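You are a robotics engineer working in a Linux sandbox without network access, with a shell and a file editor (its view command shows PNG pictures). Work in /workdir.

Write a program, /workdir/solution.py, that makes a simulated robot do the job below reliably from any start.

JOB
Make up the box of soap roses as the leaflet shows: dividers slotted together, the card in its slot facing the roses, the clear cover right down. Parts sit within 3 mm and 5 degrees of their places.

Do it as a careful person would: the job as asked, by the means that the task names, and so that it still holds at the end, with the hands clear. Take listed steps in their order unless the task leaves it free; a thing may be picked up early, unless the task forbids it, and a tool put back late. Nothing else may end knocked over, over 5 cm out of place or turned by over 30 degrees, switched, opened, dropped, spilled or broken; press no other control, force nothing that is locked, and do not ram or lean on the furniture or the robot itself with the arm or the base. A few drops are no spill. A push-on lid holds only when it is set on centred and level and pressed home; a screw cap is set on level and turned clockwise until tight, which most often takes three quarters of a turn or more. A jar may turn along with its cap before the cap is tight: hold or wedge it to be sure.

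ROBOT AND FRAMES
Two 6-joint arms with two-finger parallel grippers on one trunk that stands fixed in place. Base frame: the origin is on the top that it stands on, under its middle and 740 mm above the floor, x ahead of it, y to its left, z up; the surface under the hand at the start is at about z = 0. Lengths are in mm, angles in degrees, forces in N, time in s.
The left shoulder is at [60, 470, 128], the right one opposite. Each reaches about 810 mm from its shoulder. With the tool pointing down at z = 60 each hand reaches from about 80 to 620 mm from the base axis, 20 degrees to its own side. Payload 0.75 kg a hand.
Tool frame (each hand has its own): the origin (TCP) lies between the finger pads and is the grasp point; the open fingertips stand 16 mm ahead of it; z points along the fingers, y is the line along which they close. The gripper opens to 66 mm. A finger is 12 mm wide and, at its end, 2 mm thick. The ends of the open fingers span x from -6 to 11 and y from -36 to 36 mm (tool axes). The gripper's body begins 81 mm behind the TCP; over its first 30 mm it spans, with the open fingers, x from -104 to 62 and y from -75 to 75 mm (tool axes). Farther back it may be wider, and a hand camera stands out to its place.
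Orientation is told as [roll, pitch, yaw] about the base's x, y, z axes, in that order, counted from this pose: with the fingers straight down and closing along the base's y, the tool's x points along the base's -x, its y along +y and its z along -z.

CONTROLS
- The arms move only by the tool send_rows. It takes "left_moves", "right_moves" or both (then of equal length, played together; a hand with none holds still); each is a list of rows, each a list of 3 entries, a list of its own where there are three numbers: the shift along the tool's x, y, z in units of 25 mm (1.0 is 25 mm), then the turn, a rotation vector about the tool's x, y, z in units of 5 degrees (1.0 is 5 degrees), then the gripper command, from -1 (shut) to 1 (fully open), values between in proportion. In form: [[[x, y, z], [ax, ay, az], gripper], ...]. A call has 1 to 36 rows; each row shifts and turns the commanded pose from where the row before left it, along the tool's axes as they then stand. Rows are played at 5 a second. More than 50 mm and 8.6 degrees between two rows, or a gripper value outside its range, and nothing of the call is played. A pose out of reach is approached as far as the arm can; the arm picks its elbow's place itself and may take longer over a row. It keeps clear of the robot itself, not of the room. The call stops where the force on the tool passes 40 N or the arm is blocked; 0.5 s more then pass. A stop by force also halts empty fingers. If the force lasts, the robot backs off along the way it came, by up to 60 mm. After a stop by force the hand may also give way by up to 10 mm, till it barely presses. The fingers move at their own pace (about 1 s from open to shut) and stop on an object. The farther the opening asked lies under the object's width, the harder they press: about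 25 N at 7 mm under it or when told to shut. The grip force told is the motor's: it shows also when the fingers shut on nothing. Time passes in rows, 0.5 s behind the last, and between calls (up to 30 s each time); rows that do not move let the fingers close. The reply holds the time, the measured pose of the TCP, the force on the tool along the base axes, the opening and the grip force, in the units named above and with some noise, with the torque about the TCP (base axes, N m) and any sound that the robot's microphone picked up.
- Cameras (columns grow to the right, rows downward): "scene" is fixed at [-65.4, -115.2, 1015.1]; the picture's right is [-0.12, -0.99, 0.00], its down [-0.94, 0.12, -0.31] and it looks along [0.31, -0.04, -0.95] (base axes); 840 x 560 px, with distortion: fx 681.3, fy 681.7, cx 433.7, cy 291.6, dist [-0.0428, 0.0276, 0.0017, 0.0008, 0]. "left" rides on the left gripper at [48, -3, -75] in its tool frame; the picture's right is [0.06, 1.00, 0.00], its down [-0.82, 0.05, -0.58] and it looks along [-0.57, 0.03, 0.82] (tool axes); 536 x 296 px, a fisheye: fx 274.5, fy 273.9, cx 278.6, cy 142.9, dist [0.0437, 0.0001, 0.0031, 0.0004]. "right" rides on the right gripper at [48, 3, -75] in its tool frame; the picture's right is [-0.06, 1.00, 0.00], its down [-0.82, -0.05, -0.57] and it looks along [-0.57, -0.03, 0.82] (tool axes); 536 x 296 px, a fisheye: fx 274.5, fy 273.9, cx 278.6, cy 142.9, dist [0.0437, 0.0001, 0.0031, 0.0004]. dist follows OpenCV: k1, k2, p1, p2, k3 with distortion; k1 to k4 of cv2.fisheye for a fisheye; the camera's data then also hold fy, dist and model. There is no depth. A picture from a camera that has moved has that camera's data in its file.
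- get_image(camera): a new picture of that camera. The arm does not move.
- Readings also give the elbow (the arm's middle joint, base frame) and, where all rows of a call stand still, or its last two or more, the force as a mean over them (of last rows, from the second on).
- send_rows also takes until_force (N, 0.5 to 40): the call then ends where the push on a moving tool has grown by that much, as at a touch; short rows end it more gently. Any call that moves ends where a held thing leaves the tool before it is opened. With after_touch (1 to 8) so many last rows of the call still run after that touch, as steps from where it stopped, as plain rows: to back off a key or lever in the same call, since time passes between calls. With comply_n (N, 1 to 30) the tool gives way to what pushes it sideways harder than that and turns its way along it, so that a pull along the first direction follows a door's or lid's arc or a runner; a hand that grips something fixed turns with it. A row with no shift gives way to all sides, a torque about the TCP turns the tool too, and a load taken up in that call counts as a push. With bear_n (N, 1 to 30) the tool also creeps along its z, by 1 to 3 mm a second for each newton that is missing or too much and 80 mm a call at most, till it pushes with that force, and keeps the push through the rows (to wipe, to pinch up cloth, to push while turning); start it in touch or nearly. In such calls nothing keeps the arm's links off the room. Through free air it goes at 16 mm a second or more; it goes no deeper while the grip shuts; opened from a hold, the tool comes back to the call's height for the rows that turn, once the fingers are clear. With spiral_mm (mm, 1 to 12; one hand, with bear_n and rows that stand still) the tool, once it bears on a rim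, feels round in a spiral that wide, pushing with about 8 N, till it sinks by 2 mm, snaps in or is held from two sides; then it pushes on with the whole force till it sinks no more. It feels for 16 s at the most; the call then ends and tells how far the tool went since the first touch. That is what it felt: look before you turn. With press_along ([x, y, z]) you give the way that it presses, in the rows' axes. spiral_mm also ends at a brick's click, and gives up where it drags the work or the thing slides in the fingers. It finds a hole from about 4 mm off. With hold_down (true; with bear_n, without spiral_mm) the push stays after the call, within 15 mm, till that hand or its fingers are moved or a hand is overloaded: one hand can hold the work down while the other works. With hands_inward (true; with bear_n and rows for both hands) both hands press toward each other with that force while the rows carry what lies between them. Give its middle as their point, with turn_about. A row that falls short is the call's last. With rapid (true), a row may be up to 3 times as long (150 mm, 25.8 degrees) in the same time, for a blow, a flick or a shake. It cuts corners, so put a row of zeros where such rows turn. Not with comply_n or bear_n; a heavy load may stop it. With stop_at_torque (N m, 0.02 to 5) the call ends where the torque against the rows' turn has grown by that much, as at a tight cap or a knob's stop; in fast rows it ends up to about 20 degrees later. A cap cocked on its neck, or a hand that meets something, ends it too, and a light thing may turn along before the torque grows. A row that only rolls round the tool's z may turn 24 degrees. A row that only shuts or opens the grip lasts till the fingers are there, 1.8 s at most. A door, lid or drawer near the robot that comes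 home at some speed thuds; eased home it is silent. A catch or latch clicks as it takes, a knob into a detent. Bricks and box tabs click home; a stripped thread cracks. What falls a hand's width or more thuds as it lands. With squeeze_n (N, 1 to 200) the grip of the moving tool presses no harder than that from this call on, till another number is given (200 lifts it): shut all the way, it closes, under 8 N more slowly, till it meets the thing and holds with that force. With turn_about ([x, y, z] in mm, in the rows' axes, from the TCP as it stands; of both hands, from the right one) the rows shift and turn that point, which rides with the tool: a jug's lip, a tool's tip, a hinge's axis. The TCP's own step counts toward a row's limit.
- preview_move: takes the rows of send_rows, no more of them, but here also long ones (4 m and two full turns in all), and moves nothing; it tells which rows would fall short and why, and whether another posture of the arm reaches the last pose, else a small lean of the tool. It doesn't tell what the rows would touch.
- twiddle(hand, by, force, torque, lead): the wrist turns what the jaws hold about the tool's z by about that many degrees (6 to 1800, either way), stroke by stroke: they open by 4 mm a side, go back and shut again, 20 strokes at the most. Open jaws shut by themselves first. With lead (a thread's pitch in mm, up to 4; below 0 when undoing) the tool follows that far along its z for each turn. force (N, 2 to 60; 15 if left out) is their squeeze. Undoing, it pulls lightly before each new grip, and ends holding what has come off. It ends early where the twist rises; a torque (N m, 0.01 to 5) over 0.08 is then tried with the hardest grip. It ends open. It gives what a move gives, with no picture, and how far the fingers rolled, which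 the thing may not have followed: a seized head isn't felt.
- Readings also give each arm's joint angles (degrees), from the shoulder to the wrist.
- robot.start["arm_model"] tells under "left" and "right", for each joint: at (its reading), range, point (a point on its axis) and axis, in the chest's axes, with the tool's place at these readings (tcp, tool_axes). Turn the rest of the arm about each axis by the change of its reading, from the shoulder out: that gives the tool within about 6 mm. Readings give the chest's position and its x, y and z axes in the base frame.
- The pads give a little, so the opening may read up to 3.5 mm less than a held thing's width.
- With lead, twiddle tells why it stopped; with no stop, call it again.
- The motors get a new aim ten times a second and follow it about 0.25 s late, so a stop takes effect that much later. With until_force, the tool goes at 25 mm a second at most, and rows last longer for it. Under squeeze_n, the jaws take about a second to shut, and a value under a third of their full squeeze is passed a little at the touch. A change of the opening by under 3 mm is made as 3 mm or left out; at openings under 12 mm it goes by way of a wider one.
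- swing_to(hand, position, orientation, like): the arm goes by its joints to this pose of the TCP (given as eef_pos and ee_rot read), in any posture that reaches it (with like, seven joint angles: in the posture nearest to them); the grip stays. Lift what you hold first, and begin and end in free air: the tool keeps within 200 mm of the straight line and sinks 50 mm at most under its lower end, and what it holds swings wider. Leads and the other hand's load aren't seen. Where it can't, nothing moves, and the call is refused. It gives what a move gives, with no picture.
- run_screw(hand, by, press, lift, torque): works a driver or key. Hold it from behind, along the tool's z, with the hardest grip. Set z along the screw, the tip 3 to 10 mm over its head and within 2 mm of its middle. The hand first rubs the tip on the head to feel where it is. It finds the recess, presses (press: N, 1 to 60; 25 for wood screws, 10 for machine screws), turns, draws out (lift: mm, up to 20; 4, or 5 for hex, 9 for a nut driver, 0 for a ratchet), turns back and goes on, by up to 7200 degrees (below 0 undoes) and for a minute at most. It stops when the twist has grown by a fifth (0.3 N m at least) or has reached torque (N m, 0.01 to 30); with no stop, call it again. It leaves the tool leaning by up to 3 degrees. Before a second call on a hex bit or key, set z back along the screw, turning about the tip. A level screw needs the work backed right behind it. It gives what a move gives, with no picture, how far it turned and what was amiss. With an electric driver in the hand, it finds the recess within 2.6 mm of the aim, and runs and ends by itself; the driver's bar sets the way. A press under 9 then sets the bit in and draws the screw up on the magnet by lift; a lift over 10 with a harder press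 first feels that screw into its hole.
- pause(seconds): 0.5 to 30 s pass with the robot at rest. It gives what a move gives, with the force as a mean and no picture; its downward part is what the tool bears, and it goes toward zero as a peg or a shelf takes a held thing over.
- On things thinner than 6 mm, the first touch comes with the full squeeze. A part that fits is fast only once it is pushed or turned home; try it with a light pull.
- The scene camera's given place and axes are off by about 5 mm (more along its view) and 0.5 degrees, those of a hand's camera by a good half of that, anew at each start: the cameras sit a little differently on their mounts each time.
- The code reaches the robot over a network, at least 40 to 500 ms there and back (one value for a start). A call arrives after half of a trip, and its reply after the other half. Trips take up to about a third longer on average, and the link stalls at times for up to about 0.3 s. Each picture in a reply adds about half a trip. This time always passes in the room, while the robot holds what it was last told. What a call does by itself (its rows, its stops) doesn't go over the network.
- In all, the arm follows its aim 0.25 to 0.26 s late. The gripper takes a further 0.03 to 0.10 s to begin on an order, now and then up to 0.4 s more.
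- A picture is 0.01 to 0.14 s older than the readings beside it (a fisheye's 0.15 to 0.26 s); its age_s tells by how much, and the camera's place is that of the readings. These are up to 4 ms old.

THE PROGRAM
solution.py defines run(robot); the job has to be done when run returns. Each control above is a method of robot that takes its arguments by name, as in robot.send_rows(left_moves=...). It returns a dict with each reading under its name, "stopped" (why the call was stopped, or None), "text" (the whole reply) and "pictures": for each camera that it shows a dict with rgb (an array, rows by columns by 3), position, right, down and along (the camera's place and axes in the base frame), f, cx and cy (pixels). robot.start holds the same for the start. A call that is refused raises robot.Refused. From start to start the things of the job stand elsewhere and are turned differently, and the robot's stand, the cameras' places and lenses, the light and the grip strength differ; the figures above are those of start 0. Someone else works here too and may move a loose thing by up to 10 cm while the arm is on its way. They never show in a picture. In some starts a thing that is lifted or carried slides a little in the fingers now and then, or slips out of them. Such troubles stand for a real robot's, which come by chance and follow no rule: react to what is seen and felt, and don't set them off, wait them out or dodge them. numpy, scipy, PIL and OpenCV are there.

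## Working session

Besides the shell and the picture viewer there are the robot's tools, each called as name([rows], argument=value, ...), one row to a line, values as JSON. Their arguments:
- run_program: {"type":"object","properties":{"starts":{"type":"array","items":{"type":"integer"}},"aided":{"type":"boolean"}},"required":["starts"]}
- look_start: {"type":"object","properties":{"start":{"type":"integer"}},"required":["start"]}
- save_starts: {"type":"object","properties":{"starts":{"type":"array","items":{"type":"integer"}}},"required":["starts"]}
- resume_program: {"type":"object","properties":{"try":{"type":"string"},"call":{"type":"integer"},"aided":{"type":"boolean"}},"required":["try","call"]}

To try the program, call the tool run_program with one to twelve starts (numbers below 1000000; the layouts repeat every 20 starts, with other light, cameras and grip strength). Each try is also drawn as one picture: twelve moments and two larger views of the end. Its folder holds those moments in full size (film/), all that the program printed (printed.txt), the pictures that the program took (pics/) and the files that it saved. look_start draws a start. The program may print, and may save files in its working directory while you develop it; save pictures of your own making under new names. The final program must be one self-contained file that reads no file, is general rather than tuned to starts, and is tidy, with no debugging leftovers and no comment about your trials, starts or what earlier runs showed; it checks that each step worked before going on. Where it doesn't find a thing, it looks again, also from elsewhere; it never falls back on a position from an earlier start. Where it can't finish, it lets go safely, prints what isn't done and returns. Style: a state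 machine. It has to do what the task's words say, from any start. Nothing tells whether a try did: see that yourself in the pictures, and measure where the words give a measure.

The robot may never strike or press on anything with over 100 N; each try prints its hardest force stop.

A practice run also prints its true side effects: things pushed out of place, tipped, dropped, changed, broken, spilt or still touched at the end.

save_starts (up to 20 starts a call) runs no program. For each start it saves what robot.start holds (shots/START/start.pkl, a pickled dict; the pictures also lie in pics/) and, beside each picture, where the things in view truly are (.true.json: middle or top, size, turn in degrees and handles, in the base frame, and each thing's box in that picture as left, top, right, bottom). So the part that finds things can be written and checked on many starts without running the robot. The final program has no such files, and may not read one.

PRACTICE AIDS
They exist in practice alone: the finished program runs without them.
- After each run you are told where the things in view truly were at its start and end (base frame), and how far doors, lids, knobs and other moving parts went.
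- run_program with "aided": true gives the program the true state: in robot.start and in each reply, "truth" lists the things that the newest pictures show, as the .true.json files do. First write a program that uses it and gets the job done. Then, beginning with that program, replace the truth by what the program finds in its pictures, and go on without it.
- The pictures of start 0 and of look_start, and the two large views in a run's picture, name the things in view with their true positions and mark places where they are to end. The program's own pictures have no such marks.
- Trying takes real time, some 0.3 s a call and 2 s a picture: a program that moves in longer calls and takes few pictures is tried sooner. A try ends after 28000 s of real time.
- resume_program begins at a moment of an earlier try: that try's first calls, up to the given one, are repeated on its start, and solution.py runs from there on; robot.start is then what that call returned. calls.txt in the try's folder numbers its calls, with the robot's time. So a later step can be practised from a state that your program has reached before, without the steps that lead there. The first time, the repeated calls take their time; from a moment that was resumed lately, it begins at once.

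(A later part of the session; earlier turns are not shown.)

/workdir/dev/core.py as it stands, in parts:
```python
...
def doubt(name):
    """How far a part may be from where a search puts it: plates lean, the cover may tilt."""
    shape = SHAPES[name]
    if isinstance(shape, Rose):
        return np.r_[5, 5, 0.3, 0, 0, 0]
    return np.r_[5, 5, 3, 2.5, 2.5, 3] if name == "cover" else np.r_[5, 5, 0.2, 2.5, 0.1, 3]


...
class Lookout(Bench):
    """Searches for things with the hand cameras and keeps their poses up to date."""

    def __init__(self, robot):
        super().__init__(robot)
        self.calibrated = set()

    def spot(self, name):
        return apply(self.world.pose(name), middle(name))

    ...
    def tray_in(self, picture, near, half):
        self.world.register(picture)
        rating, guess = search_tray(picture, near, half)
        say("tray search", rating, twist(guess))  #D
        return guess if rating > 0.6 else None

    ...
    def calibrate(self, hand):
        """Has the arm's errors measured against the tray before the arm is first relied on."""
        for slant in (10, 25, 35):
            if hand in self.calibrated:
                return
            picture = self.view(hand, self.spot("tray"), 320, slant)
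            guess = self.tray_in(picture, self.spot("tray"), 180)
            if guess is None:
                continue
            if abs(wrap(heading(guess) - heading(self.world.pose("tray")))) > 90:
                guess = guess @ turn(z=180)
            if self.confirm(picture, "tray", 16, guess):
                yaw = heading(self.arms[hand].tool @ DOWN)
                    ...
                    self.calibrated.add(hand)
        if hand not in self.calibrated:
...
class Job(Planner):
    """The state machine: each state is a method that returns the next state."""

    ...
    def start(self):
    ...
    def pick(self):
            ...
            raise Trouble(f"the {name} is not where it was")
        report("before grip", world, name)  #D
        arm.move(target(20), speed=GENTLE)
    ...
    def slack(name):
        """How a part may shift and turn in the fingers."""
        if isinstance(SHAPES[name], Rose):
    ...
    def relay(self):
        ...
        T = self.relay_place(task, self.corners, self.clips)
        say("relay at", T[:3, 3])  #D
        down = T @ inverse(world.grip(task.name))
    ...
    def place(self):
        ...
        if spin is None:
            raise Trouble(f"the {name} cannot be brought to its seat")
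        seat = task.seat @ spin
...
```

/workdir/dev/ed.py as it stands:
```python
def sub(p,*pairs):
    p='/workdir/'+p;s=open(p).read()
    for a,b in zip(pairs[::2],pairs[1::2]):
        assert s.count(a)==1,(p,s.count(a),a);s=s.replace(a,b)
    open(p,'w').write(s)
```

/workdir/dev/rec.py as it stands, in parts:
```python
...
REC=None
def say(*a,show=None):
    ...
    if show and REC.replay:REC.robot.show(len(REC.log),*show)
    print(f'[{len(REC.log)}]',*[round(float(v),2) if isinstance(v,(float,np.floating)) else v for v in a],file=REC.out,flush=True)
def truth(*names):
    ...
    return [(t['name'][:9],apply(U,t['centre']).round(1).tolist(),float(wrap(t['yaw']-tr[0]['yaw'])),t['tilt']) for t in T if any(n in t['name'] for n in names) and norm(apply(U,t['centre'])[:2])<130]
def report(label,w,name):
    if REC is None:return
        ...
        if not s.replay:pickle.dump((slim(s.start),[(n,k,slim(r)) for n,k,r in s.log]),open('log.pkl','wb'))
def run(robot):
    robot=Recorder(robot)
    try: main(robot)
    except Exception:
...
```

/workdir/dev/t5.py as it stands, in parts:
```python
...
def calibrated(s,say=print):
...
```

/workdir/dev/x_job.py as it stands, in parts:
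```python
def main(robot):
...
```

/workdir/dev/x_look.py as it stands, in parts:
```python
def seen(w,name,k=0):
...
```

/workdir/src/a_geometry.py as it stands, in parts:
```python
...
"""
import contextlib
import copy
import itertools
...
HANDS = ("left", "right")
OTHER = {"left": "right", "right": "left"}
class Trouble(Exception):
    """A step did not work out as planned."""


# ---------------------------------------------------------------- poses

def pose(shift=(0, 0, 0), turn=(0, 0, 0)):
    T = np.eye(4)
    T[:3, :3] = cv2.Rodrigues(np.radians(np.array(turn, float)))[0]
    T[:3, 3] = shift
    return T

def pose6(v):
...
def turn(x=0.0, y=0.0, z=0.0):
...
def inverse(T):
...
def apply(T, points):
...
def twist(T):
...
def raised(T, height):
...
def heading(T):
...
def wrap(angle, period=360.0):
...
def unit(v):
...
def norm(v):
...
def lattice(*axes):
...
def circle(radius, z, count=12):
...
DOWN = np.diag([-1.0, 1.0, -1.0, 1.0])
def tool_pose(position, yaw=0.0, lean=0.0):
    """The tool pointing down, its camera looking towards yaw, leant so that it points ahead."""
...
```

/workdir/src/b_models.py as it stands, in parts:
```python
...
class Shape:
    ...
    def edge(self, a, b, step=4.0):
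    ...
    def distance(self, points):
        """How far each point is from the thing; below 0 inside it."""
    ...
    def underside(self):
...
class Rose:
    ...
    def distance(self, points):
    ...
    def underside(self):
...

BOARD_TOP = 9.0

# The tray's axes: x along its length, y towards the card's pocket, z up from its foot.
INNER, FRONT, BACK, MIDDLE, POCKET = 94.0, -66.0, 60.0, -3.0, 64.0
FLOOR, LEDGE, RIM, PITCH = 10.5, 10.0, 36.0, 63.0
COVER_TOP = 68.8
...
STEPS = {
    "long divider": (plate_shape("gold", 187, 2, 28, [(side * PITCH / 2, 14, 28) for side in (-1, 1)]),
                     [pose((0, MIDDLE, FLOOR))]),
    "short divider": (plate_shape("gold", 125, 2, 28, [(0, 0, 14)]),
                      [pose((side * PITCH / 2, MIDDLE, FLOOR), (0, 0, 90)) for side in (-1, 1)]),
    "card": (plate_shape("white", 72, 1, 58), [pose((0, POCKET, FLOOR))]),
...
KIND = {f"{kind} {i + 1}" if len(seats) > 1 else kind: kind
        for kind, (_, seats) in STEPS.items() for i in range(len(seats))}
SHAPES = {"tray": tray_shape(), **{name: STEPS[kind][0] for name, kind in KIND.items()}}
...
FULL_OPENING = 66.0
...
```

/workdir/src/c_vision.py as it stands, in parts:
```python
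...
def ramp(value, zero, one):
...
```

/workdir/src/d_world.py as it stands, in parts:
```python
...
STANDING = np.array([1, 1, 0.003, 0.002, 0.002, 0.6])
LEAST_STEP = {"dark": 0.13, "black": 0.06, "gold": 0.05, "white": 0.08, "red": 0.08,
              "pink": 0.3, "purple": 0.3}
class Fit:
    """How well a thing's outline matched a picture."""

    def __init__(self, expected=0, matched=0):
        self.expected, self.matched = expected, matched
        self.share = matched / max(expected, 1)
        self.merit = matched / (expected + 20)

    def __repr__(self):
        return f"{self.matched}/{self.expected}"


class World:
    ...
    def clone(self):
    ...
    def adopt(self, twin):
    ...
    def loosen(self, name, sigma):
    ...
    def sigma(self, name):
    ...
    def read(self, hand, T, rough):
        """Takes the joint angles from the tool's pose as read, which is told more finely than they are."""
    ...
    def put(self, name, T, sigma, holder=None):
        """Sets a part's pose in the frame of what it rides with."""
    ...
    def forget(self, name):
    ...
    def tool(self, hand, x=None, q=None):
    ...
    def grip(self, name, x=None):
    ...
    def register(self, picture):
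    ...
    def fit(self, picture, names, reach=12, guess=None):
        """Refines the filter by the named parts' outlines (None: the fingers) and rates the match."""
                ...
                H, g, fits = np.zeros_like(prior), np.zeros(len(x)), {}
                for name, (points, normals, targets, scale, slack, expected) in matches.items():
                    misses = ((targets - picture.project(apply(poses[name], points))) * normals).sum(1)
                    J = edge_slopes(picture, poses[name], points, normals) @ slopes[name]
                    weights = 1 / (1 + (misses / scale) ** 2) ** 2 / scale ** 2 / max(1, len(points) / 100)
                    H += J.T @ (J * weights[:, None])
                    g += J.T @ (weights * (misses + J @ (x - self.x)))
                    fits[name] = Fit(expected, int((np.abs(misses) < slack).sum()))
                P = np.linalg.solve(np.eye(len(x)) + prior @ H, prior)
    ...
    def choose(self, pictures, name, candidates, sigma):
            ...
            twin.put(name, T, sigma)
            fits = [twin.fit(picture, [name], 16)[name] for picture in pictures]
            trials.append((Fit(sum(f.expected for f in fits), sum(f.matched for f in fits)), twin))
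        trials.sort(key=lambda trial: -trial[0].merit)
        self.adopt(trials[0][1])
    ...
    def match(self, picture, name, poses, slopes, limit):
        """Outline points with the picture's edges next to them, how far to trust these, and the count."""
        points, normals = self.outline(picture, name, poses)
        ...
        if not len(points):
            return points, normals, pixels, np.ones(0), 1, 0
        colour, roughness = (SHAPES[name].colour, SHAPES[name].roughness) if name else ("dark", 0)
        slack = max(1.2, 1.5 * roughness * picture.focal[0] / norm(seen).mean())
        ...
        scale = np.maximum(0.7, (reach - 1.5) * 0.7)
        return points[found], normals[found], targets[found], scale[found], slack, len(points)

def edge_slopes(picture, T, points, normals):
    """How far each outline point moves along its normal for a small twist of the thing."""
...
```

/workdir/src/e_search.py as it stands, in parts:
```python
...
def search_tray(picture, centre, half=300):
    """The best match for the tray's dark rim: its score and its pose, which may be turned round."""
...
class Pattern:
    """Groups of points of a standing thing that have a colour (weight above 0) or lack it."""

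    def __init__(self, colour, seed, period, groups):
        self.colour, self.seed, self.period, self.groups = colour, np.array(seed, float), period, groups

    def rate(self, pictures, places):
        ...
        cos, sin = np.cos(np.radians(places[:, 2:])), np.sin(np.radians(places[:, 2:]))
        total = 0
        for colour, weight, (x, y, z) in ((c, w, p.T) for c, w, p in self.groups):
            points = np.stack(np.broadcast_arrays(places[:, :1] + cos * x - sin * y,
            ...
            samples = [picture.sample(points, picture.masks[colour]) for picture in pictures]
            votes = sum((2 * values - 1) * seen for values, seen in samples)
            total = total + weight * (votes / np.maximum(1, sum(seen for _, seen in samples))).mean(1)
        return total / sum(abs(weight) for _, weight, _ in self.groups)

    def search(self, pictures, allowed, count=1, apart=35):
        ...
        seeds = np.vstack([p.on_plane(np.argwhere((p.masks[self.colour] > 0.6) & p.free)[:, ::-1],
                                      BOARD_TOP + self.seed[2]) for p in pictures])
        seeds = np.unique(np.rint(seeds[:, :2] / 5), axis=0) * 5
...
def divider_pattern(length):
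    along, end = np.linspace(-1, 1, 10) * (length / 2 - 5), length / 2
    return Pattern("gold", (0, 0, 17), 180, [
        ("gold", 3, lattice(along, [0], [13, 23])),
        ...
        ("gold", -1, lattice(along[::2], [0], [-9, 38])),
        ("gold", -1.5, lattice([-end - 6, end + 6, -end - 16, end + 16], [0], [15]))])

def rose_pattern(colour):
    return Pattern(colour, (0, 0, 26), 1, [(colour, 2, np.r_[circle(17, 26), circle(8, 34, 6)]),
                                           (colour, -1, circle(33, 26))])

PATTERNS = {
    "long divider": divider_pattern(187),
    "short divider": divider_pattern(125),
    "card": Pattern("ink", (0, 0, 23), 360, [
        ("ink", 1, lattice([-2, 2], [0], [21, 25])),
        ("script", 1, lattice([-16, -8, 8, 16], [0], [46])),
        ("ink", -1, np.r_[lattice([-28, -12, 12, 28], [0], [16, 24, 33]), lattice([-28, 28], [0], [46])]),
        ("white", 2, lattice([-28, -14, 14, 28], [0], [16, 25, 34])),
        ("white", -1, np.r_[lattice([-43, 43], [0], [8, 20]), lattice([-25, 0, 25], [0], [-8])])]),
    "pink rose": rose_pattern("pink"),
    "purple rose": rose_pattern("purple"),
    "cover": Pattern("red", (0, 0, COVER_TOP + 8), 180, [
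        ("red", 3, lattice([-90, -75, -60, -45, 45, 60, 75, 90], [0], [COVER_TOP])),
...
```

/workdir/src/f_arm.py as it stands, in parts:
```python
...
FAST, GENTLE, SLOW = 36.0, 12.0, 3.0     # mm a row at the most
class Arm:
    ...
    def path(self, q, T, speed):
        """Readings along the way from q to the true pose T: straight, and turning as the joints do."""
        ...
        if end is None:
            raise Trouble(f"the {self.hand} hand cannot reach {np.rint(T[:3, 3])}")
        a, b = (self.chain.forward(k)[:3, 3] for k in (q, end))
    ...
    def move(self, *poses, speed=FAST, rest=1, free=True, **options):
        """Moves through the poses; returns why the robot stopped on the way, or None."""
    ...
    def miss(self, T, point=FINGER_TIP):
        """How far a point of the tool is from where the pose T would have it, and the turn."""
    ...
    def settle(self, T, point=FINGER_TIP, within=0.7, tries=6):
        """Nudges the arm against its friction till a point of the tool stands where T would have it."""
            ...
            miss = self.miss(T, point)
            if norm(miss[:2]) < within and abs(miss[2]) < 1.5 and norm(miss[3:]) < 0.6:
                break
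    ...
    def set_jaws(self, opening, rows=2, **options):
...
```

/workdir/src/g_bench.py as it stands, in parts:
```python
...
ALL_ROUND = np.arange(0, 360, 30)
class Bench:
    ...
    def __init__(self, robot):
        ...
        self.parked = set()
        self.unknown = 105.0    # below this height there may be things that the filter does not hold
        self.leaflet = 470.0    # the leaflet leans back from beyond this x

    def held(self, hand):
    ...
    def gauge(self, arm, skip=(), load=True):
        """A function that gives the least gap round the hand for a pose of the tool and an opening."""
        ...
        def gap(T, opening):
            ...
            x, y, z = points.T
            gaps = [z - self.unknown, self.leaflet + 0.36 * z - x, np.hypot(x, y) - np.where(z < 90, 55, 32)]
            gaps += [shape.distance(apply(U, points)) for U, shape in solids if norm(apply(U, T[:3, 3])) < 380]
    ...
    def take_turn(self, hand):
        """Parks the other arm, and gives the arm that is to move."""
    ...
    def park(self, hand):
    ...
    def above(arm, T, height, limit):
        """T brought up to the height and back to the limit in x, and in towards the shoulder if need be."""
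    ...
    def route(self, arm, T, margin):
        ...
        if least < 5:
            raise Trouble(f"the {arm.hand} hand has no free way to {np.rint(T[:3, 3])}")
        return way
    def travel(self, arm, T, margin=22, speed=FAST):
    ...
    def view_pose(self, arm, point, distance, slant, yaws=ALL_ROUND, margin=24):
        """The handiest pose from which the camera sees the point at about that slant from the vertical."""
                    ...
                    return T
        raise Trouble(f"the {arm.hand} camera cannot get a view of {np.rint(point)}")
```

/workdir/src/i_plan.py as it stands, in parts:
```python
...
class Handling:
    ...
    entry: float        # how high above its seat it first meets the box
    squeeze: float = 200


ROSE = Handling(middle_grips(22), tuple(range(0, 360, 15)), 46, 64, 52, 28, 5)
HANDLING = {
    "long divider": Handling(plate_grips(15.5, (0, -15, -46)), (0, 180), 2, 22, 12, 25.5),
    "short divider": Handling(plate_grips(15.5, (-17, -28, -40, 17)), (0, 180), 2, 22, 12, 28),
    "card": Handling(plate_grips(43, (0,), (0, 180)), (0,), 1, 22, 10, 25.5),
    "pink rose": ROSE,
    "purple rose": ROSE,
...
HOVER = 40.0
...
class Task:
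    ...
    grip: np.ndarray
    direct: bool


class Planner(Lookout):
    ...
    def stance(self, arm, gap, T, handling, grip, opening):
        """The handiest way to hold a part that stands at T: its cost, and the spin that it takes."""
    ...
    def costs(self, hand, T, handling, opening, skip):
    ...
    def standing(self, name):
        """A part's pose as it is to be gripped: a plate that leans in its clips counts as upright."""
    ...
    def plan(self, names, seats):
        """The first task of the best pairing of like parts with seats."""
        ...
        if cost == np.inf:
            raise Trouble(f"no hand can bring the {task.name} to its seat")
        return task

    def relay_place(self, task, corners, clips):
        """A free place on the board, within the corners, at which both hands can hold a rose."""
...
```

```bash
cd /workdir; export OMP_NUM_THREADS=1 OPENBLAS_NUM_THREADS=1; cp -r src /tmp/src_bak2; python - <<'E'
import sys;sys.path.insert(0,'dev')
from ed import sub
sub('src/a_geometry.py','''    """A step did not work out as planned."""
''','''    """A step did not work out as planned."""


class Lost(Trouble):
    """A thing is not where it should be."""

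    def __init__(self, name):
        super().__init__(f"the {name} is not where it should be")
        self.name = name
''','import contextlib\n','import collections\nimport contextlib\n')
sub('src/d_world.py','''    """How well a thing's outline matched a picture."""

    def __init__(self, expected=0, matched=0):
        self.expected, self.matched = expected, matched
        self.share = matched / max(expected, 1)
        self.merit = matched / (expected + 20)

    def __repr__(self):
        return f"{self.matched}/{self.expected}"
''','''    """How well a thing's outline matched: counts of all its points, of those that fix its x, and its y."""

    def __init__(self, expected=np.zeros(3), matched=np.zeros(3)):
        self.expected, self.matched = expected, matched
        self.merit = matched[0] / (expected[0] + 20)

    def __add__(self, other):
        return Fit(self.expected + other.expected, self.matched + other.matched)

    @property
    def there(self):
        """Whether the thing is there; None if too little of it is in sight to tell."""
        least = self.expected * (0.5, 0.4, 0.4) + (3, -4, -4)
        return None if self.expected[0] < 20 else bool((self.matched > least).all())

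    def __repr__(self):  #D
        return " ".join(f"{m:.0f}/{e:.0f}" for m, e in zip(self.matched, self.expected))  #D
''','''(points, normals, targets, scale, slack, expected) in matches''','''(points, normals, targets, scale, slack, counts, expected) in matches''',
'''fits[name] = Fit(expected, int((np.abs(misses) < slack).sum()))''','''fits[name] = Fit(expected, counts[np.abs(misses) < slack].sum(0))''',
'''            fits = [twin.fit(picture, [name], 16)[name] for picture in pictures]
            trials.append((Fit(sum(f.expected for f in fits), sum(f.matched for f in fits)), twin))
''','''            trials.append((sum((twin.fit(picture, [name], 16)[name] for picture in pictures), Fit()), twin))
''','''            return points, normals, pixels, np.ones(0), 1, 0
''','''            return points, normals, pixels, np.ones(0), 1, np.zeros((0, 3)), np.zeros(3)
''','''        J = edge_slopes(picture, poses[name], points, normals) @ slopes
        reach''','''        own = edge_slopes(picture, poses[name], points, normals)
        counts, J = np.c_[np.ones(len(own)), unit(own[:, :2]) ** 2], own @ slopes
        reach''','scale[found], slack, len(points)','scale[found], slack, counts[found], counts.sum(0)','"black": 0.06','"black": 0.04',
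'how far to trust these, and the count."""','how far to trust these, and their counts."""')
sub('src/e_search.py','''    def __init__(self, colour, seed, period, groups):
        self.colour, self.seed, self.period, self.groups = colour, np.array(seed, float), period, groups
''','''    def __init__(self, colour, height, period, groups, faces=()):
        self.colour, self.height, self.period, self.groups = colour, height, period, groups
        self.faces = faces      # of a plate: the sides along its y from which it can be told

    def worth(self, picture, places):
        """How much a picture counts for each place: a plate cannot be told edge-on."""
        sight = unit(picture.camera[:3, 3] - np.c_[places[:, :2], np.full(len(places), BOARD_TOP + self.height)])
        yaws = np.radians(places[:, 2:])
        facing = np.cos(yaws) * sight[:, 1:2] - np.sin(yaws) * sight[:, :1]
        return sum(ramp(side * facing, 0.15, 0.3) for side in self.faces) if self.faces else 1
''','''        total = 0
        for colour''','''        total, worths = 0, [self.worth(picture, places) for picture in pictures]
        for colour''','''            votes = sum((2 * values - 1) * seen for values, seen in samples)
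            total = total + weight * (votes / np.maximum(1, sum(seen for _, seen in samples))).mean(1)
''','''            voices = [seen * worth for (_, seen), worth in zip(samples, worths)]
            votes = sum((2 * values - 1) * voice for (values, _), voice in zip(samples, voices))
            total = total + weight * (votes / np.maximum(1, sum(voices))).mean(1)
''','BOARD_TOP + self.seed[2])','BOARD_TOP + self.height)','Pattern("gold", (0, 0, 17), 180','Pattern("gold", 17, 180',
'''end + 16], [0], [15]))])''','''end + 16], [0], [15]))], (-1, 1))''',
'''Pattern(colour, (0, 0, 26), 1, [(colour, 2, np.r_[circle(17, 26), circle(8, 34, 6)]),
                                           (colour''','''Pattern(colour, 26, 1, [(colour, 2, np.r_[circle(17, 26), circle(8, 34, 6)]),
                                   (colour''','Pattern("ink", (0, 0, 23), 360','Pattern("ink", 23, 360',
'''        ("ink", 1, lattice([-2, 2], [0], [21, 25])),
''','''        ("script", 1, lattice([-2, 2], [0], [21, 25])),
''','''lattice([-28, -12, 12, 28], [0], [16, 24, 33]), lattice([-28, 28], [0], [46])]),
        ("white", 2, lattice([-28, -14, 14, 28], [0], [16, 25, 34])),
''','''lattice([-28, -14, 14, 28], [0], [16, 24, 33]), lattice([-28, 28], [0], [46])]),
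        ("ink", -1, lattice([0], [0], [8, 35])),
        ("white", 2, lattice([-28, -14, 14, 28], [0], [16, 25, 34])),
''','''[0], [-8])])]),''','''[0], [-8])])], (-1,)),''','Pattern("red", (0, 0, COVER_TOP + 8), 180','Pattern("red", COVER_TOP + 8, 180')
sub('src/f_arm.py','abs(miss[2]) < 1.5 and norm(miss[3:]) < 0.6','abs(miss[2]) < 2.5 and norm(miss[3:]) < 0.7')
sub('src/b_models.py','''BOARD_TOP = 9.0
''','''# The board's axes: from the middle of the long divider's clips, x along them, y towards the leaflet.
BOARD_TOP, BOARD_LOW, BOARD_HIGH = 9.0, np.array([-330, -240]), np.array([330, 30])
LEAFLET_FOOT, LEAFLET_SLOPE = 47.0, 0.36
TALLEST = 105.0
''')
sub('src/g_bench.py','''        self.unknown = 105.0    # below this height there may be things that the filter does not hold
        self.leaflet = 470.0    # the leaflet leans back from beyond this x
''','''        self.unknown = TALLEST      # below this height there may be things that the filter does not hold
        self.board = pose((425, 0, BOARD_TOP), (0, 0, -90))     # a safe guess till it has been seen

    def before_leaflet(self, points):
        """How far the points are from where the leaflet may lean back behind the board."""
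        return LEAFLET_FOOT + LEAFLET_SLOPE * points[:, 2] - apply(inverse(self.board), points)[:, 1]

    def on_board(self, points):
        """How far the points are inside the board's edge."""
        local = apply(inverse(self.board), points)[..., :2]
        return np.minimum(local - BOARD_LOW, BOARD_HIGH - local).min(-1)
''','self.leaflet + 0.36 * z - x,','self.before_leaflet(points),')
E
cat > src/h_lookout.py <<'E'


# ---------------------------------------------------------------- finding and measuring the things

SURVEY = [("right", tool_pose((230, -160, 240), 0, -15)), ("right", tool_pose((250, -340, 250), 0, -15)),
          ("right", tool_pose((300, -290, 260), -90, -15)), ("right", tool_pose((300, -130, 230), 70)),
          ("left", tool_pose((230, 130, 240), 0, -15)), ("left", tool_pose((330, 290, 240), -80, -10)),
          ("left", tool_pose((240, 0, 230), -20, -5)), ("left", tool_pose((230, 260, 250), 0, -15)),
          ("right", tool_pose((230, -460, 260), 0, -15)), ("right", tool_pose((300, -400, 250), 110, -15))]
LEAST_RATING = {"cover": 0.45}


def is_rose(name):
    return isinstance(SHAPES[name], Rose)


def doubt(name):
    """How far a part may be from where a search puts it: plates lean, the cover may tilt."""
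    if is_rose(name):
        return np.r_[5, 5, 0.3, 0, 0, 0]
    return np.r_[5, 5, 3, 2.5, 2.5, 3] if name == "cover" else np.r_[5, 5, 0.2, 2.5, 0.1, 3]


def middle(name):
    return np.array([0, 0, {"tray": FLOOR, "cover": 55, "card": 30}.get(name, 20)])


def nearer_hand(point):
    return "left" if point[1] > 0 else "right"


class Lookout(Bench):
    """Searches for things with the hand cameras and keeps their poses up to date."""

    def __init__(self, robot):
        super().__init__(robot)
        self.calibrated = set()

    def spot(self, name):
        return apply(self.world.pose(name), middle(name))

    def shoot(self, arm, T):
        if not self.held(arm.hand):
            arm.jaws = FULL_OPENING
        self.travel(arm, T)
        picture = arm.picture()
        if self.world.sigma(arm.hand)[12:15].max() > 0.08 and arm.opening > FULL_OPENING - 2:
            self.world.fit(picture, [None], 20)
        return picture

    def view(self, hand, point, distance, slant, yaws=ALL_ROUND):
        arm = self.take_turn(hand)
        return self.shoot(arm, self.view_pose(arm, point, distance, slant, yaws))

    def second_view(self, hand, point, distance, slant):
        """A view from another side than the one that the hand has now."""
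        yaw = heading(self.arms[hand].tool @ DOWN)
        for turns in ((-110, -80, -50, 50, 80, 110), (-30, -15, 15, 30)):
            with contextlib.suppress(OutOfReach):
                return self.view(hand, point, distance, slant, yaw + np.array(turns))
        return self.view(hand, point, distance, slant)

    def confirm(self, pictures, name, slack=None, guess=None):
        """Fits a thing, which may have shifted by the slack or more, to pictures; tells whether it is there."""
        for scale in (0,) if slack is None else (1, 4):
            twin, total = self.world.clone(), Fit()
            if scale:
                twin.loosen(name, slack * scale)
            for picture in pictures:
                total += twin.fit(picture, [name], 16 + 2 * scale, guess)[name]
                say("", show=(twin, picture, [name]))  #D
            say("confirm", name, total.there, total, *[f"x{scale}"] * (scale > 1))  #D
            if total.there:
                self.world.adopt(twin)
                break
        for picture in pictures:
            self.world.register(picture)
        return total.there

    def tray_in(self, picture, near, half):
        self.world.register(picture)
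        rating, guess = search_tray(picture, near, half)
        say("tray search", rating, twist(guess)[[0, 1, 5]])  #D
        return guess if rating > 0.6 else None

    def measure_tray(self, hand, near):
        """Looks for the tray round a place and tells its front from its back; says whether that worked."""
        first = self.view(hand, near, 320, 8)
        guess = self.tray_in(first, near, 210)
        if guess is None:
            return False
        second = self.second_view(hand, guess[:3, 3], 270, 12)
        twin = self.world.clone()
        best, turned = twin.choose([first, second], "tray", [guess, guess @ turn(z=180)], STANDING * 40)
        say("tray", best, "|", turned, twist(twin.pose("tray"))[[0, 1, 5]], show=(twin, second, ["tray"]))  #D
        if not best.there or best.merit < turned.merit + 0.05:
            return False
        self.world.adopt(twin)
        self.calibrated.add(hand)
        return True

    def find_tray(self):
        """Searches for the tray with the free hands: where it last was, and then all over the bench."""
        hands = [hand for hand in HANDS if not self.held(hand)]
        if "tray" in self.world.anchors:
            near = self.spot("tray")
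            for hand in sorted(hands, key=lambda hand: hand != nearer_hand(near)):
                with contextlib.suppress(OutOfReach):
                    if self.measure_tray(hand, near):
                        return
        for hand, T in SURVEY:
            guess = self.tray_in(self.shoot(self.take_turn(hand), T), (300, -130), 300) if hand in hands else None
            with contextlib.suppress(OutOfReach):
                if guess is not None and self.measure_tray(hand, guess[:3, 3]):
                    return
        raise Lost("tray")

    def calibrate(self, hand):
        """Has the arm's errors measured against the tray before the arm is first relied on."""
        for slant in (10, 25):
            if hand in self.calibrated:
                return
            picture = self.view(hand, self.spot("tray"), 320, slant)
            guess = self.tray_in(picture, self.spot("tray"), 180)
            if guess is None:
                continue
            if abs(wrap(heading(guess) - heading(self.world.pose("tray")))) > 90:
                guess = guess @ turn(z=180)
            if norm(guess[:2, 3] - self.spot("tray")[:2]) < 45 and self.confirm([picture], "tray", guess=guess):
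                if self.confirm([self.second_view(hand, self.spot("tray"), 270, 20)], "tray"):
                    self.calibrated.add(hand)
        if hand not in self.calibrated:
            raise Lost("tray")

    def missing(self):
        return [name for name in KIND if name not in self.world.anchors]

    def recognise(self, pictures):
        """Puts the missing parts where these pictures show them; returns the weak matches."""
        world, hints = self.world, []
        for picture in pictures:
            world.register(picture)

        def vacant(places):
            points = np.c_[places, np.full(len(places), BOARD_TOP + 20)]
            free = (places[:, 0] > 70) & (self.before_leaflet(points) > -30) & (np.abs(places[:, 1]) < 700)
            for other in world.anchors:
                if SHAPES[other].colour in (STEPS[kind][0].colour, "red"):
                    free &= SHAPES[other].distance(apply(inverse(world.pose(other)), points)) > 15
            return free

        for kind in sorted(STEPS, key=lambda kind: kind != "cover"):
            names = [name for name in self.missing() if KIND[name] == kind]
            for name, (rating, T) in zip(names, PATTERNS[kind].search(pictures, vacant, len(names)) if names else []):
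                say("search", name, rating, twist(T)[[0, 1, 5]], off_truth(name, T))  #D
                if rating > LEAST_RATING.get(kind, 0.7):
                    world.put(name, raised(T, -BOARD_TOP * (self.off_board(name, T))), doubt(name))
                elif rating > 0.15:
                    hints.append((name, T))
        return hints

    def off_board(self, name, T):
        return is_rose(name) and self.clips and self.on_board(T[:3, 3]) < 0

    def close_up(self, hand, name, T):
        """A picture of a part at T from the side on which it shows best."""
        if is_rose(name):
            return self.view(hand, apply(T, middle(name)), 190, 10)
        sideways = np.r_[45:136:22.5] if name == "card" else np.r_[45:136:22.5, 225:316:22.5]
        for yaws in (heading(T) + sideways, ALL_ROUND):
            with contextlib.suppress(OutOfReach):
                return self.view(hand, apply(T, middle(name)), 320 if name == "cover" else 230, 35, yaws)
        raise OutOfReach(f"the {hand} camera cannot get a view of the {name}")

    def look_round(self, places):
        """Pictures of the places given and then of the whole bench, each with whether enough has been seen."""
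        for place in places:
            with contextlib.suppress(OutOfReach):
                yield self.view(nearer_hand(place), place, 330, 10), False
                yield self.second_view(nearer_hand(place), place, 300, 25), True
        for count, (hand, T) in enumerate(SURVEY, 1):
            self.calibrate(hand)
            yield self.shoot(self.take_turn(hand), T), count >= 6

    def survey(self, places=()):
        """Looks till all parts are found, and takes a closer look where one might be."""
        pictures, visited = [], []
        for picture, enough in self.look_round(places):
            pictures.append(picture)
            self.confirm([picture], "tray")
            for name, T in self.recognise(pictures) if enough else ():
                if name in self.missing() and all(norm(T[:3, 3] - other) > 30 for other in visited):
                    visited.append(T[:3, 3])
                    with contextlib.suppress(OutOfReach):
                        close = self.close_up(nearer_hand(T[:3, 3]), name, T)
                        pictures.append(close)
                        self.recognise([close])
            if not self.missing():
                return
        raise Trouble("not found: " + ", ".join(self.missing()))
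E
python - <<'E'
import sys;sys.path.insert(0,'dev')
from ed import sub
sub('src/a_geometry.py','''class Lost(Trouble):''','''class OutOfReach(Trouble):
    """An arm cannot get to where it is wanted."""


class Lost(Trouble):''')
sub('src/f_arm.py','raise Trouble(f"the {self.hand} hand cannot reach','raise OutOfReach(f"the {self.hand} hand cannot reach')
sub('src/g_bench.py','raise Trouble(f"the {arm.hand} hand has no free','raise OutOfReach(f"the {arm.hand} hand has no free','raise Trouble(f"the {arm.hand} camera cannot','raise OutOfReach(f"the {arm.hand} camera cannot',
'''till it has been seen
''','''till it has been seen
        self.clips = []             # the poses and shapes of the plates that stood in the board's clips
''')
sub('src/i_plan.py','46, 64, 52, 28, 5)','46, 58, 52, 28, 5)','raise Trouble(f"no hand can bring','raise OutOfReach(f"no hand can bring')
s=open('src/i_plan.py').read();s=s[:s.index('    def relay_place')]+'''    def free_places(self, name):
        """Points of the board, and the room that there is round each for a part."""
        grid = apply(self.board, lattice(np.arange(-300, 301, 10), np.arange(-220, 11, 10), [8]))
        solids = [(self.world.pose(other), SHAPES[other]) for other in self.world.anchors if other != name]
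        room = np.min([shape.distance(apply(inverse(T), grid)) for T, shape in solids + self.clips], 0)
        return grid - (0, 0, 8), room

    def relay_place(self, task):
        """A free place on the board at which both hands can hold a rose."""
        arm = self.arms[task.hand]
        grid, room = self.free_places(task.name)
        reach = np.max([norm((grid - self.arms[hand].chain.shoulder)[:, :2]) for hand in HANDS], 0)
        penalty = np.maximum(0, reach - 530) + 3 * np.maximum(0, 50 - room) + 1e3 * (room < 33)
        gap = self.gauge(arm, load=False)
        for point in grid[np.argsort(penalty)[:min(20, (penalty < 1e3).sum())]]:
            T = pose(point)
            cost, spin = self.stance(arm, gap, T, ROSE, task.grip, ROSE.approach)
            if cost + self.costs(OTHER[task.hand], T, ROSE, ROSE.approach, [task.name]).min() < 6:
                return T @ spin
        raise OutOfReach("there is no free place to pass a rose on")
'''
open('src/i_plan.py','w').write(s)
sub('dev/rec.py','''    print(f'[{len''','''    if a!=('',):print(f'[{len''','''def report(''','''def off_truth(name,T):
    key=KIND[name].split()[0];C=[t for t in REC.start.get('truth') or [] if key in t['name']]
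    return np.round(min((T[:2,3]-t['centre'][:2] for t in C),key=norm)) if C else ''
def report(''','''    try: main(robot)''','''    try: real_run(robot)''','''def run(robot):''','''real_run=run
def run(robot):''')
E
cat > src/j_job.py <<'E'


# ---------------------------------------------------------------- the job

MOST_TROUBLES = 7       # with one part
NUDGE = STANDING * 1.0  # how far the tray may be pushed as a part goes in


def slack(name):
    """How a part may shift and turn in the fingers."""
    if is_rose(name):
        return np.r_[2, 0.8, 1.2, 0, 0, 0]
    return np.r_[2, 1, 2, 3, 4, 4] if name == "cover" else np.r_[2, 0.5, 2, 1.5, 3, 0.6]


def play(name):
    """How a part may shift and turn as it is let go."""
    if is_rose(name):
        return np.r_[3, 3, 0.7, 0, 0, 0]
    return np.r_[1, 1, 2, 1, 1, 0.7] if name == "cover" else np.r_[1, 1, 2, 2, 1.5, 0.7]


class Job(Planner):
    """The state machine: each state is a method that returns the next state."""

    def __init__(self, robot):
        super().__init__(robot)
        self.refused = robot.Refused
        self.seats = {}         # the parts that are in, with their seats
        self.task = None
        self.watchers = []      # the arms whose cameras look at the seat
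        self.tray_lost = True
        self.last_seen = []     # where the missing parts last were
        self.troubles, self.corrections = collections.Counter(), collections.Counter()
        self.trouble = None

    def run(self):
        state = self.search
        while state:
            say("==", state.__name__)  #D
            try:
                state = state()
            except (Trouble, self.refused) as trouble:
                self.trouble = trouble
                say("!!", trouble)  #D
                state = self.recover

    @property
    def handling(self):
        return HANDLING[KIND[self.task.name]]

    @property
    def waiting(self):
        return [name for name in KIND if name not in self.seats]

    # ------------------------------------------------------------ states

    def search(self):
        """Finds the tray and whatever part is missing."""
        self.unknown = TALLEST
        if self.tray_lost:
            self.find_tray()
            self.tray_lost = False
        if any(self.held(hand) for hand in HANDS):
            self.unknown = BOARD_TOP + 10
            return self.carry if self.task.direct else self.relay
        if self.missing():
            self.survey(self.last_seen)
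        if not self.clips:
            self.inspect("right", "long divider")
            T = self.standing("long divider")
            self.board = T @ turn(z=180 * (T[0, 1] < 0))
            self.clips = [(self.world.pose(name), SHAPES[name]) for name in KIND
                          if not is_rose(name) and name != "cover"]
        self.last_seen, self.unknown = [], BOARD_TOP + 10
        return self.choose

    def choose(self):
        """Settles on the next part, its seat, the hand and the grip."""
        if not self.waiting:
            return self.finish
        kind = KIND[self.waiting[0]]
        names = [name for name in self.waiting if KIND[name] == kind]
        seats = [seat for seat in STEPS[kind][1] if not any(seat is taken for taken in self.seats.values())]
        for name in names:
            place = apply(inverse(self.world.pose("tray")), self.spot(name))[:2]
            if (np.abs(place) < (INNER, POCKET + 5)).all():
                names, seats = [name], [min(seats, key=lambda seat: norm(seat[:2, 3] - place))]
                break
        self.task = self.plan(names, seats)
        return self.pick

    def pick(self):
        """Grips the part and lifts it."""
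        world, task, handling, name = self.world, self.task, self.handling, self.task.name
        arm = self.take_turn(task.hand)
        self.inspect(task.hand, name)
        _, spin = self.stance(arm, self.gauge(arm, [name]), self.standing(name), handling, task.grip,
                              handling.approach)
        if spin is None:
            raise Trouble(f"the {name} cannot be gripped as planned")

        def target(height):
            return raised(self.standing(name) @ spin @ task.grip, height)

        arm.jaws = handling.approach
        self.travel(arm, target(HOVER))
        if self.confirm([arm.picture()], name, STANDING * 0.5) is False:
            raise Lost(name)
        report("before grip", world, name)  #D
        arm.move(target(20), speed=GENTLE)
        arm.settle(target(20), within=1.0)
        self.lower(arm, target, (9, 0), free=True)
        arm.settle(target(0), within=1.5, tries=2)
        say("at grip", arm.miss(target(0)))  #D
        arm.set_jaws(0, squeeze_n=handling.squeeze)
        say("shut", arm.opening, arm.miss(target(0)))  #D
        if not handling.holds(arm.opening):
            self.withdraw(arm, handling.approach)
            raise Lost(name)
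        off = twist(task.grip @ inverse(arm.tool) @ self.standing(name) @ spin)
        world.put(name, inverse(task.grip) @ pose6(off * (1, 0, 1, 0, 1, 0)), slack(name) * 0.4, task.hand)
        self.lift(arm, 25)
        self.confirm([arm.picture()], name)
        report("lifted", world, name)  #D
        return self.carry if task.direct else self.relay

    def relay(self):
        """Sets a rose down where the other hand can take it."""
        task = self.task
        arm = self.take_turn(task.hand)
        T = self.relay_place(task)
        say("relay at", T[:3, 3])  #D
        self.set_down(arm, T)
        return self.choose

    def carry(self):
        """Brings the part over its seat, and has the other camera watch."""
        task, handling, name = self.task, self.handling, self.task.name
        arm = self.take_turn(task.hand)
        _, spin = self.stance(arm, self.gauge(arm, load=False), self.world.pose("tray") @ task.seat, handling,
                              task.grip, handling.release)
        if spin is None:
            raise OutOfReach(f"the {name} cannot be brought to its seat")
        task.end = task.seat @ spin
        self.travel(arm, self.over_seat(80 if name == "cover" else handling.entry + 22))
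        self.watchers = [arm] if is_rose(name) else [*self.watch(arm), arm]
        self.sight(slack(name))
        return self.insert

    def insert(self):
        """Lowers the part into its seat and lets go when it is down."""
        handling, name, arm = self.handling, self.task.name, self.arms[self.task.hand]
        foot, entry = self.world.grip(name)[:3, 3], handling.entry
        arm.move(self.over_seat(entry + 9), speed=GENTLE)
        arm.settle(self.over_seat(entry + 9), foot, 1.0, 3)
        self.sight(slack(name) * 0.3)
        self.lower(arm, self.over_seat, [entry + 3], free=True)
        arm.settle(self.over_seat(entry + 3), foot)
        heights = np.linspace(entry - 2, -1, 6)
        self.lower(arm, self.over_seat, heights[:3], free=is_rose(name))
        if not is_rose(name):
            self.sight(slack(name) * 0.5, NUDGE, self.watchers[:1])
            if self.misfit(name, raised(self.task.end, heights[2])) > 7.5:
                raise Trouble(f"the {name} has caught on an edge")
        self.lower(arm, self.over_seat, heights[3:5], free=is_rose(name))
        for depth in (1, 3.5, 6):
            self.lower(arm, self.over_seat, [-depth])
            if arm.miss(self.over_seat(0), foot)[2] < 0.7:
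                break
        if not is_rose(name):
            self.sight(slack(name) * 0.5, NUDGE)
            if self.misfit(name, self.task.end) > 5:
                raise Trouble(f"the {name} does not go right down")
        self.world.put(name, inverse(self.world.pose("tray")) @ self.world.pose(name), play(name), "tray")
        self.withdraw(arm, handling.release)
        return self.check

    def check(self):
        """Measures how the part sits now that it is free."""
        task, name = self.task, self.task.name
        self.arms[task.hand].set_jaws(FULL_OPENING)
        self.sight(play(name), NUDGE)
        if self.sits(name, task.end):
            self.seats[name] = task.seat
        return self.review if self.waiting == ["cover"] and name != "cover" else self.choose

    def review(self):
        """Measures all the roses once more before the cover goes on."""
        centre = self.spot("tray")
        pictures = [self.view(nearer_hand(centre), centre, 240, 0)]
        self.track(pictures, "tray", NUDGE)
        pictures.append(self.second_view(nearer_hand(centre), centre, 240, 0))
        self.track(pictures[1:], "tray", NUDGE * 0.2)
        for name in filter(is_rose, KIND):
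            if self.confirm(pictures, name, play(name) * 0.4) is False:
                raise Lost(name)
            report("review", self.world, name)  #D
            if not self.sits(name, self.seats[name]):
                del self.seats[name]
        return self.choose

    def recover(self):
        """Backs off after a trouble, and notes what has to be looked for."""
        name = self.task.name if self.task else None
        self.troubles[name] += 1
        lost = [self.trouble.name] if isinstance(self.trouble, Lost) else []
        arm = self.arms[self.task.hand] if self.task else None
        if arm and self.held(arm.hand):
            lost = [other for other in lost if other != name] if self.handling.holds(arm.opening) else [name]
        for other in lost:
            if other == "tray":
                self.tray_lost = True
            else:
                self.last_seen.append(self.spot(other) * (1, 1, 0))
                self.world.forget(other)
                self.seats.pop(other, None)
        if arm and arm.tool[2, 3] < 150:
            with contextlib.suppress(Trouble, self.refused):
                self.lift(arm, 30)
        return self.search if self.troubles[name] < MOST_TROUBLES else self.finish

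    def finish(self):
        """Puts down what is still in a hand, takes the hands away, and tells what is not done."""
        for hand, arm in self.arms.items():
            with contextlib.suppress(Trouble, self.refused):
                if self.held(hand):
                    self.put_aside(self.take_turn(hand))
        for hand in HANDS:
            with contextlib.suppress(Trouble, self.refused):
                self.park(hand)
        print(f"Not done: {', '.join(self.waiting)} ({self.trouble})." if self.waiting else "The box is made up.")

    # ------------------------------------------------------------ measuring

    def inspect(self, hand, name):
        picture = self.close_up(hand, name, self.world.pose(name))
        if self.world.holders[name] == "tray":
            self.track([picture], "tray", NUDGE)
        elif not self.confirm([picture], name, STANDING * 2):
            raise Lost(name)

    def track(self, pictures, name, shift):
        if not self.confirm(pictures, name, shift):
            raise Lost(name)

    def sight(self, shift, tray_shift=NUDGE * 0.3, arms=None):
        """Measures the tray and the task's part afresh."""
        pictures = [arm.picture() for arm in arms or self.watchers]
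        self.track(pictures, "tray", tray_shift)
        self.track(pictures, self.task.name, shift)
        report("sight", self.world, self.task.name)  #D

    def watch(self, arm):
        """Brings the other hand's camera to where it sees the part go in, if there is such a place."""
        watcher, T = self.arms[OTHER[arm.hand]], self.world.pose("tray") @ self.task.seat
        point = apply(T, middle(self.task.name) + (0, 0, 15))
        way = point - watcher.chain.shoulder
        yaws = np.degrees(np.arctan2(way[1], way[0])) + np.arange(-70, 71, 10)
        watcher.jaws = FULL_OPENING
        for least in (30, 15):
            with contextlib.suppress(OutOfReach):
                oblique = yaws[np.abs(wrap(yaws - heading(T), 180)) > least]
                self.travel(watcher, self.view_pose(watcher, point, 300, 60, oblique, 15), 15)
                return [watcher]
        return []

    def misfit(self, name, seat):
        """How far a part's foot is at the most from where a seat in the tray would have it."""
        T = inverse(self.world.pose("tray")) @ self.world.pose(name)
        if is_rose(name):
            return norm(((T - seat)[:3, 3]) * (1, 1, 0.5))
        foot = SHAPES[name].underside()
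        return norm(apply(T, foot) - apply(seat, foot)).max()

    def sits(self, name, seat):
        """Whether a part is near enough to its seat; a part that is not counts as a correction to be made."""
        misfit, count = self.misfit(name, seat), self.corrections[name]
        say("misfit", name, misfit)  #D
        if misfit < (2.0 + 0.3 * count if is_rose(name) else 3.2):
            return True
        self.corrections[name] += 1
        if count >= 3:
            raise Trouble(f"the {name} does not sit in its place")
        return False

    # ------------------------------------------------------------ moving a part

    def over_seat(self, height):
        """The tool's pose that holds the task's part so high above its seat."""
        return self.world.pose("tray") @ raised(self.task.end, height) @ inverse(self.world.grip(self.task.name))

    @staticmethod
    def lower(arm, target, heights, free=False):
        for height in heights:
            stopped = arm.move(target(height), speed=SLOW, free=free)
            say("down", height, arm.miss(target(height))[:3].round(1))  #D
            if stopped or arm.miss(target(height))[2] > 10:
                raise Trouble(f"the {arm.hand} hand is held up on its way down")

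    def lift(self, arm, height, speed=SLOW):
        T = self.above(arm, arm.tool, arm.tool[2, 3] + height, np.inf)
        if T is None or arm.move(T, speed=speed, free=speed > SLOW):
            raise Trouble(f"the {arm.hand} hand did not come up freely")

    def withdraw(self, arm, opening):
        arm.set_jaws(opening)
        self.lift(arm, 12)
        self.lift(arm, 35, GENTLE)

    def set_down(self, arm, T):
        name = self.held(arm.hand)
        down = T @ inverse(self.world.grip(name))
        self.travel(arm, raised(down, 25))
        self.lower(arm, lambda height: raised(down, height), (12, 4, -2))
        self.world.put(name, T, doubt(name))
        self.withdraw(arm, HANDLING[KIND[name]].approach)

    def put_aside(self, arm):
        """Sets what the hand holds on the roomiest part of the board that it reaches."""
        name = self.held(arm.hand)
        grid, room = self.free_places(name)
        gap = self.gauge(arm, load=False)
        for point in grid[np.argsort(-room)[:400:8]]:
            _, spin = self.stance(arm, gap, pose(point), self.handling, self.task.grip, self.handling.approach)
            if spin is not None:
                return self.set_down(arm, pose(point) @ spin)
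        raise OutOfReach(f"there is no place to put the {name} down")


def run(robot):
    Job(robot).run()
E
python - <<'E'
import sys;sys.path.insert(0,'dev')
from ed import sub
sub('src/i_plan.py','''    squeeze: float = 200
''','''    squeeze: float = 200

    def holds(self, opening):
        """Whether shut jaws with this opening have the part between them."""
        return 0.7 * self.width - 0.9 < opening < 1.2 * self.width + 3
''','''    direct: bool
''','''    direct: bool                # else it is passed to the other hand
    end: np.ndarray = None      # the seat, turned the way in which the part goes in
''')
sub('src/h_lookout.py','world.put(name, raised(T, -BOARD_TOP * (self.off_board(name, T))), doubt(name))','''beside = is_rose(name) and bool(self.clips) and self.on_board(T[:3, 3]) < 0
                    world.put(name, raised(T, -BOARD_TOP * beside), doubt(name))''','''    def off_board(self, name, T):
        return is_rose(name) and self.clips and self.on_board(T[:3, 3]) < 0

''','')
E
python dev/build.py rec.py; for r in 016_start10 016_start16 016_start3 016_start0; do echo $r; python dev/replay.py $r new 25 2>&1 | cut -c1-100| sed 's/search //;s/confirm //' | tr '\n' ';'; echo; done
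```

```text
016_start10
[0] == search;[3] tray 1.22 [ 270. -133.  159.];[5] tray 1.33 [ 270. -133.  159.];[7] tray 700/720 289/291 411/429 | 451/728 270/348 181/380 [ 278.13 -124.68  -19.15];[9] tray True 317/323 137/139 180/184;[11] tray True 163/173 65/68 98/105;[13] tray None 13/14 3/3 10/11;[15] tray True 228/246 119/134 109/112;[18] tray 1.24 [ 277.86 -119.9   156.  ];[18] tray True 265/269 119/121 146/148;[20] tray True 233/235 70/70 163/165;[22] tray True 172/175 64/66 108/109;[24] tray True 108/108 12/12 96/96;[24] cover 0.92 [ 297.9 -363.3    2.4] [-0. -2.];[24] long divider 0.96 [448.3  -76.22  89.14] [ 1. -1.];[24] short divider 1 0.99 [404.65  71.65   0.  ] [ 3. -3.];[24] short divider 2 0.99 [405.49 122.     0.32] [ 3. -3.];[24] card 0.69 [ 447.36 -293.    -87.02] [ 1. -3.];[24] pink rose 1 0.99 [250.21  72.36   0.5 ] [ 3. -3.];[24] pink rose 2 0.97 [252.25 214.57   0.28] [ 5. -0.];[24] pink rose 3 0.96 [461.21 214.28   1.43] [ 9. -1.];[24] purple rose 1 0.99 [250.03 143.35   0.23] [ 3. -2.];[24] purple rose 2 0.98 [391.97 212.56   1.39] [ 7. -2.];[24] purple rose 3 0.97 [319.41 214.46  -0.72] [ 2. -1.];[25] real 7.81 cpu 8.2;
016_start16
[0] == search;[3] tray 0.95 [273. -85.   0.];[5] tray 1.33 [276. -82.   0.];[7] tray 688/774 245/299 443/475 | 520/767 204/301 316/466 [ 279.93  -76.85 -178.34];[9] tray True 307/309 138/140 169/169;[11] tray True 184/196 78/81 106/115;[13] tray None 0/0 0/0 0/0;[15] tray True 228/256 116/137 112/119;[18] tray 1.05 [266.11 -75.04   3.  ];[18] tray True 255/289 116/126 139/163;[20] tray True 255/261 102/103 153/158;[22] tray False 72/167 23/91 49/76;[24] tray False 174/298 58/160 116/138;[24] cover 1.0 [ 312.1  -427.55  142.9 ] [ 5. -6.];[24] long divider 0.86 [ 460.44 -107.     91.96] [10. -8.];[24] short divider 1 0.73 [406.15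  99.    -0.27] [ 4. -1.];[24] short divider 2 0.69 [407.7  48.2 179.4] [ 5. -2.];[24] card 0.95 [ 461.65 -321.56  -91.06] [ 9. -8.];[24] pink rose 1 0.87 [463.95 186.79  -0.96] [14. -4.];[24] pink rose 2 0.82 [257.49  50.24   2.12] [9. 2.];[24] pink rose 3 0.8 [257.41 192.48   2.12] [11.  4.];[24] purple rose 1 0.92 [260.56 119.59   0.  ] [14.  2.];[24] purple rose 2 0.9 [326.07 189.73  -0.05] [10.  1.];[24] purple rose 3 0.87 [392.92 188.21   1.86] [ 9. -2.];[25] real 7.78 cpu 8.07;
016_start3
[0] == search;[3] tray 0.95 [285. -37.  81.];[5] tray 1.16 [282. -25.  78.];[7] tray 601/749 254/296 347/453 | 467/742 220/290 247/452 [271.53 -33.06 -97.73];[9] tray True 232/275 95/100 137/175;[11] tray True 197/217 66/67 131/150;[13] tray None 0/0 0/0 0/0;[15] tray True 224/263 87/96 137/167;[18] tray 1.24 [299.45 -27.11  90.  ];[18] tray True 321/366 157/166 164/200;[20] tray True 274/321 100/109 174/212;[22] tray True 193/231 98/103 95/128;[24] tray True 391/416 108/112 283/304;[24] cover 0.83 [ 234.65 -289.3    76.  ] [-5. -2.];[24] long divider 1.0 [421.89 -54.54  81.75] [-2. -2.];[24] short divider 1 1.0 [397.79  99.18 172.09] [-2. -2.];[24] short divider 2 1.0 [404.54 148.97 172.06] [-2. -2.];[24] card 0.94 [ 387.   -269.55  -98.4 ] [-6. -4.];[24] pink rose 1 0.97 [240.87 120.59   0.9 ] [-6. -2.];[24] pink rose 2 0.91 [263.1  256.37   0.15] [-3. -6.];[24] pink rose 3 0.9 [470.23 229.58  -0.61] [ 1. -3.];[24] purple rose 1 0.98 [251.22 189.46   4.73] [-5. -3.];[24] purple rose 2 0.95 [400.74 243.47   2.67] [-2.  1.];[24] purple rose 3 0.93 [332.68 248.64   2.69] [-3. -3.];[25] real 8.1 cpu 8.34;
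016_start0
[0] == search;[3] tray 1.25 [ 309. -166.   90.];[5] tray 1.03 [ 312. -166.   90.];[7] tray 751/788 341/353 410/435 | 557/845 336/350 221/495 [ 287.91 -163.08  -91.03];[9] tray True 349/355 133/136 216/219;[11] tray True 243/256 96/102 147/154;[13] tray True 113/114 52/53 61/61;[15] tray True 206/213 74/74 132/139;[18] tray 1.16 [ 282.29 -146.29   93.  ];[18] tray True 272/277 120/122 152/155;[20] tray True 339/342 123/125 216/217;[22] tray True 141/144 61/62 80/82;[24] tray True 132/134 54/55 78/79;[24] cover 0.88 [ 293.1 -506.6  168. ] [-11.  -3.];[24] long divider 0.95 [ 435.   -171.58   88.14] [-8. -2.];[24] short divider 1 0.91 [392.65 -22.3   -1.4 ] [-7. -2.];[24] short divider 2 0.75 [395.52  28.65  -1.95] [-5. -1.];[24] card 0.93 [ 430.08 -385.34  -96.16] [-10.  -0.];[24] pink rose 1 1.0 [243.49 121.83   0.08] [-4. -0.];[24] pink rose 2 0.98 [448.86 116.82  -3.27] [-3. -2.];[24] pink rose 3 0.97 [240.85 -16.54   0.09] [-4.  1.];[24] purple rose 1 1.0 [380.86 119.9   -0.08] [-4. -0.];[24] purple rose 2 1.0 [313.54 122.89   0.15] [-3.  2.];[24] purple rose 3 1.0 [242.12  50.86   0.6 ] [-4. -1.];[25] real 7.85 cpu 8.14;
```

```bash
cd /workdir; export OMP_NUM_THREADS=1 OPENBLAS_NUM_THREADS=1; python dev/replay.py 016_start16 new 7 18 20 22 s1.4 >/dev/null
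```

```text
(no output)
```

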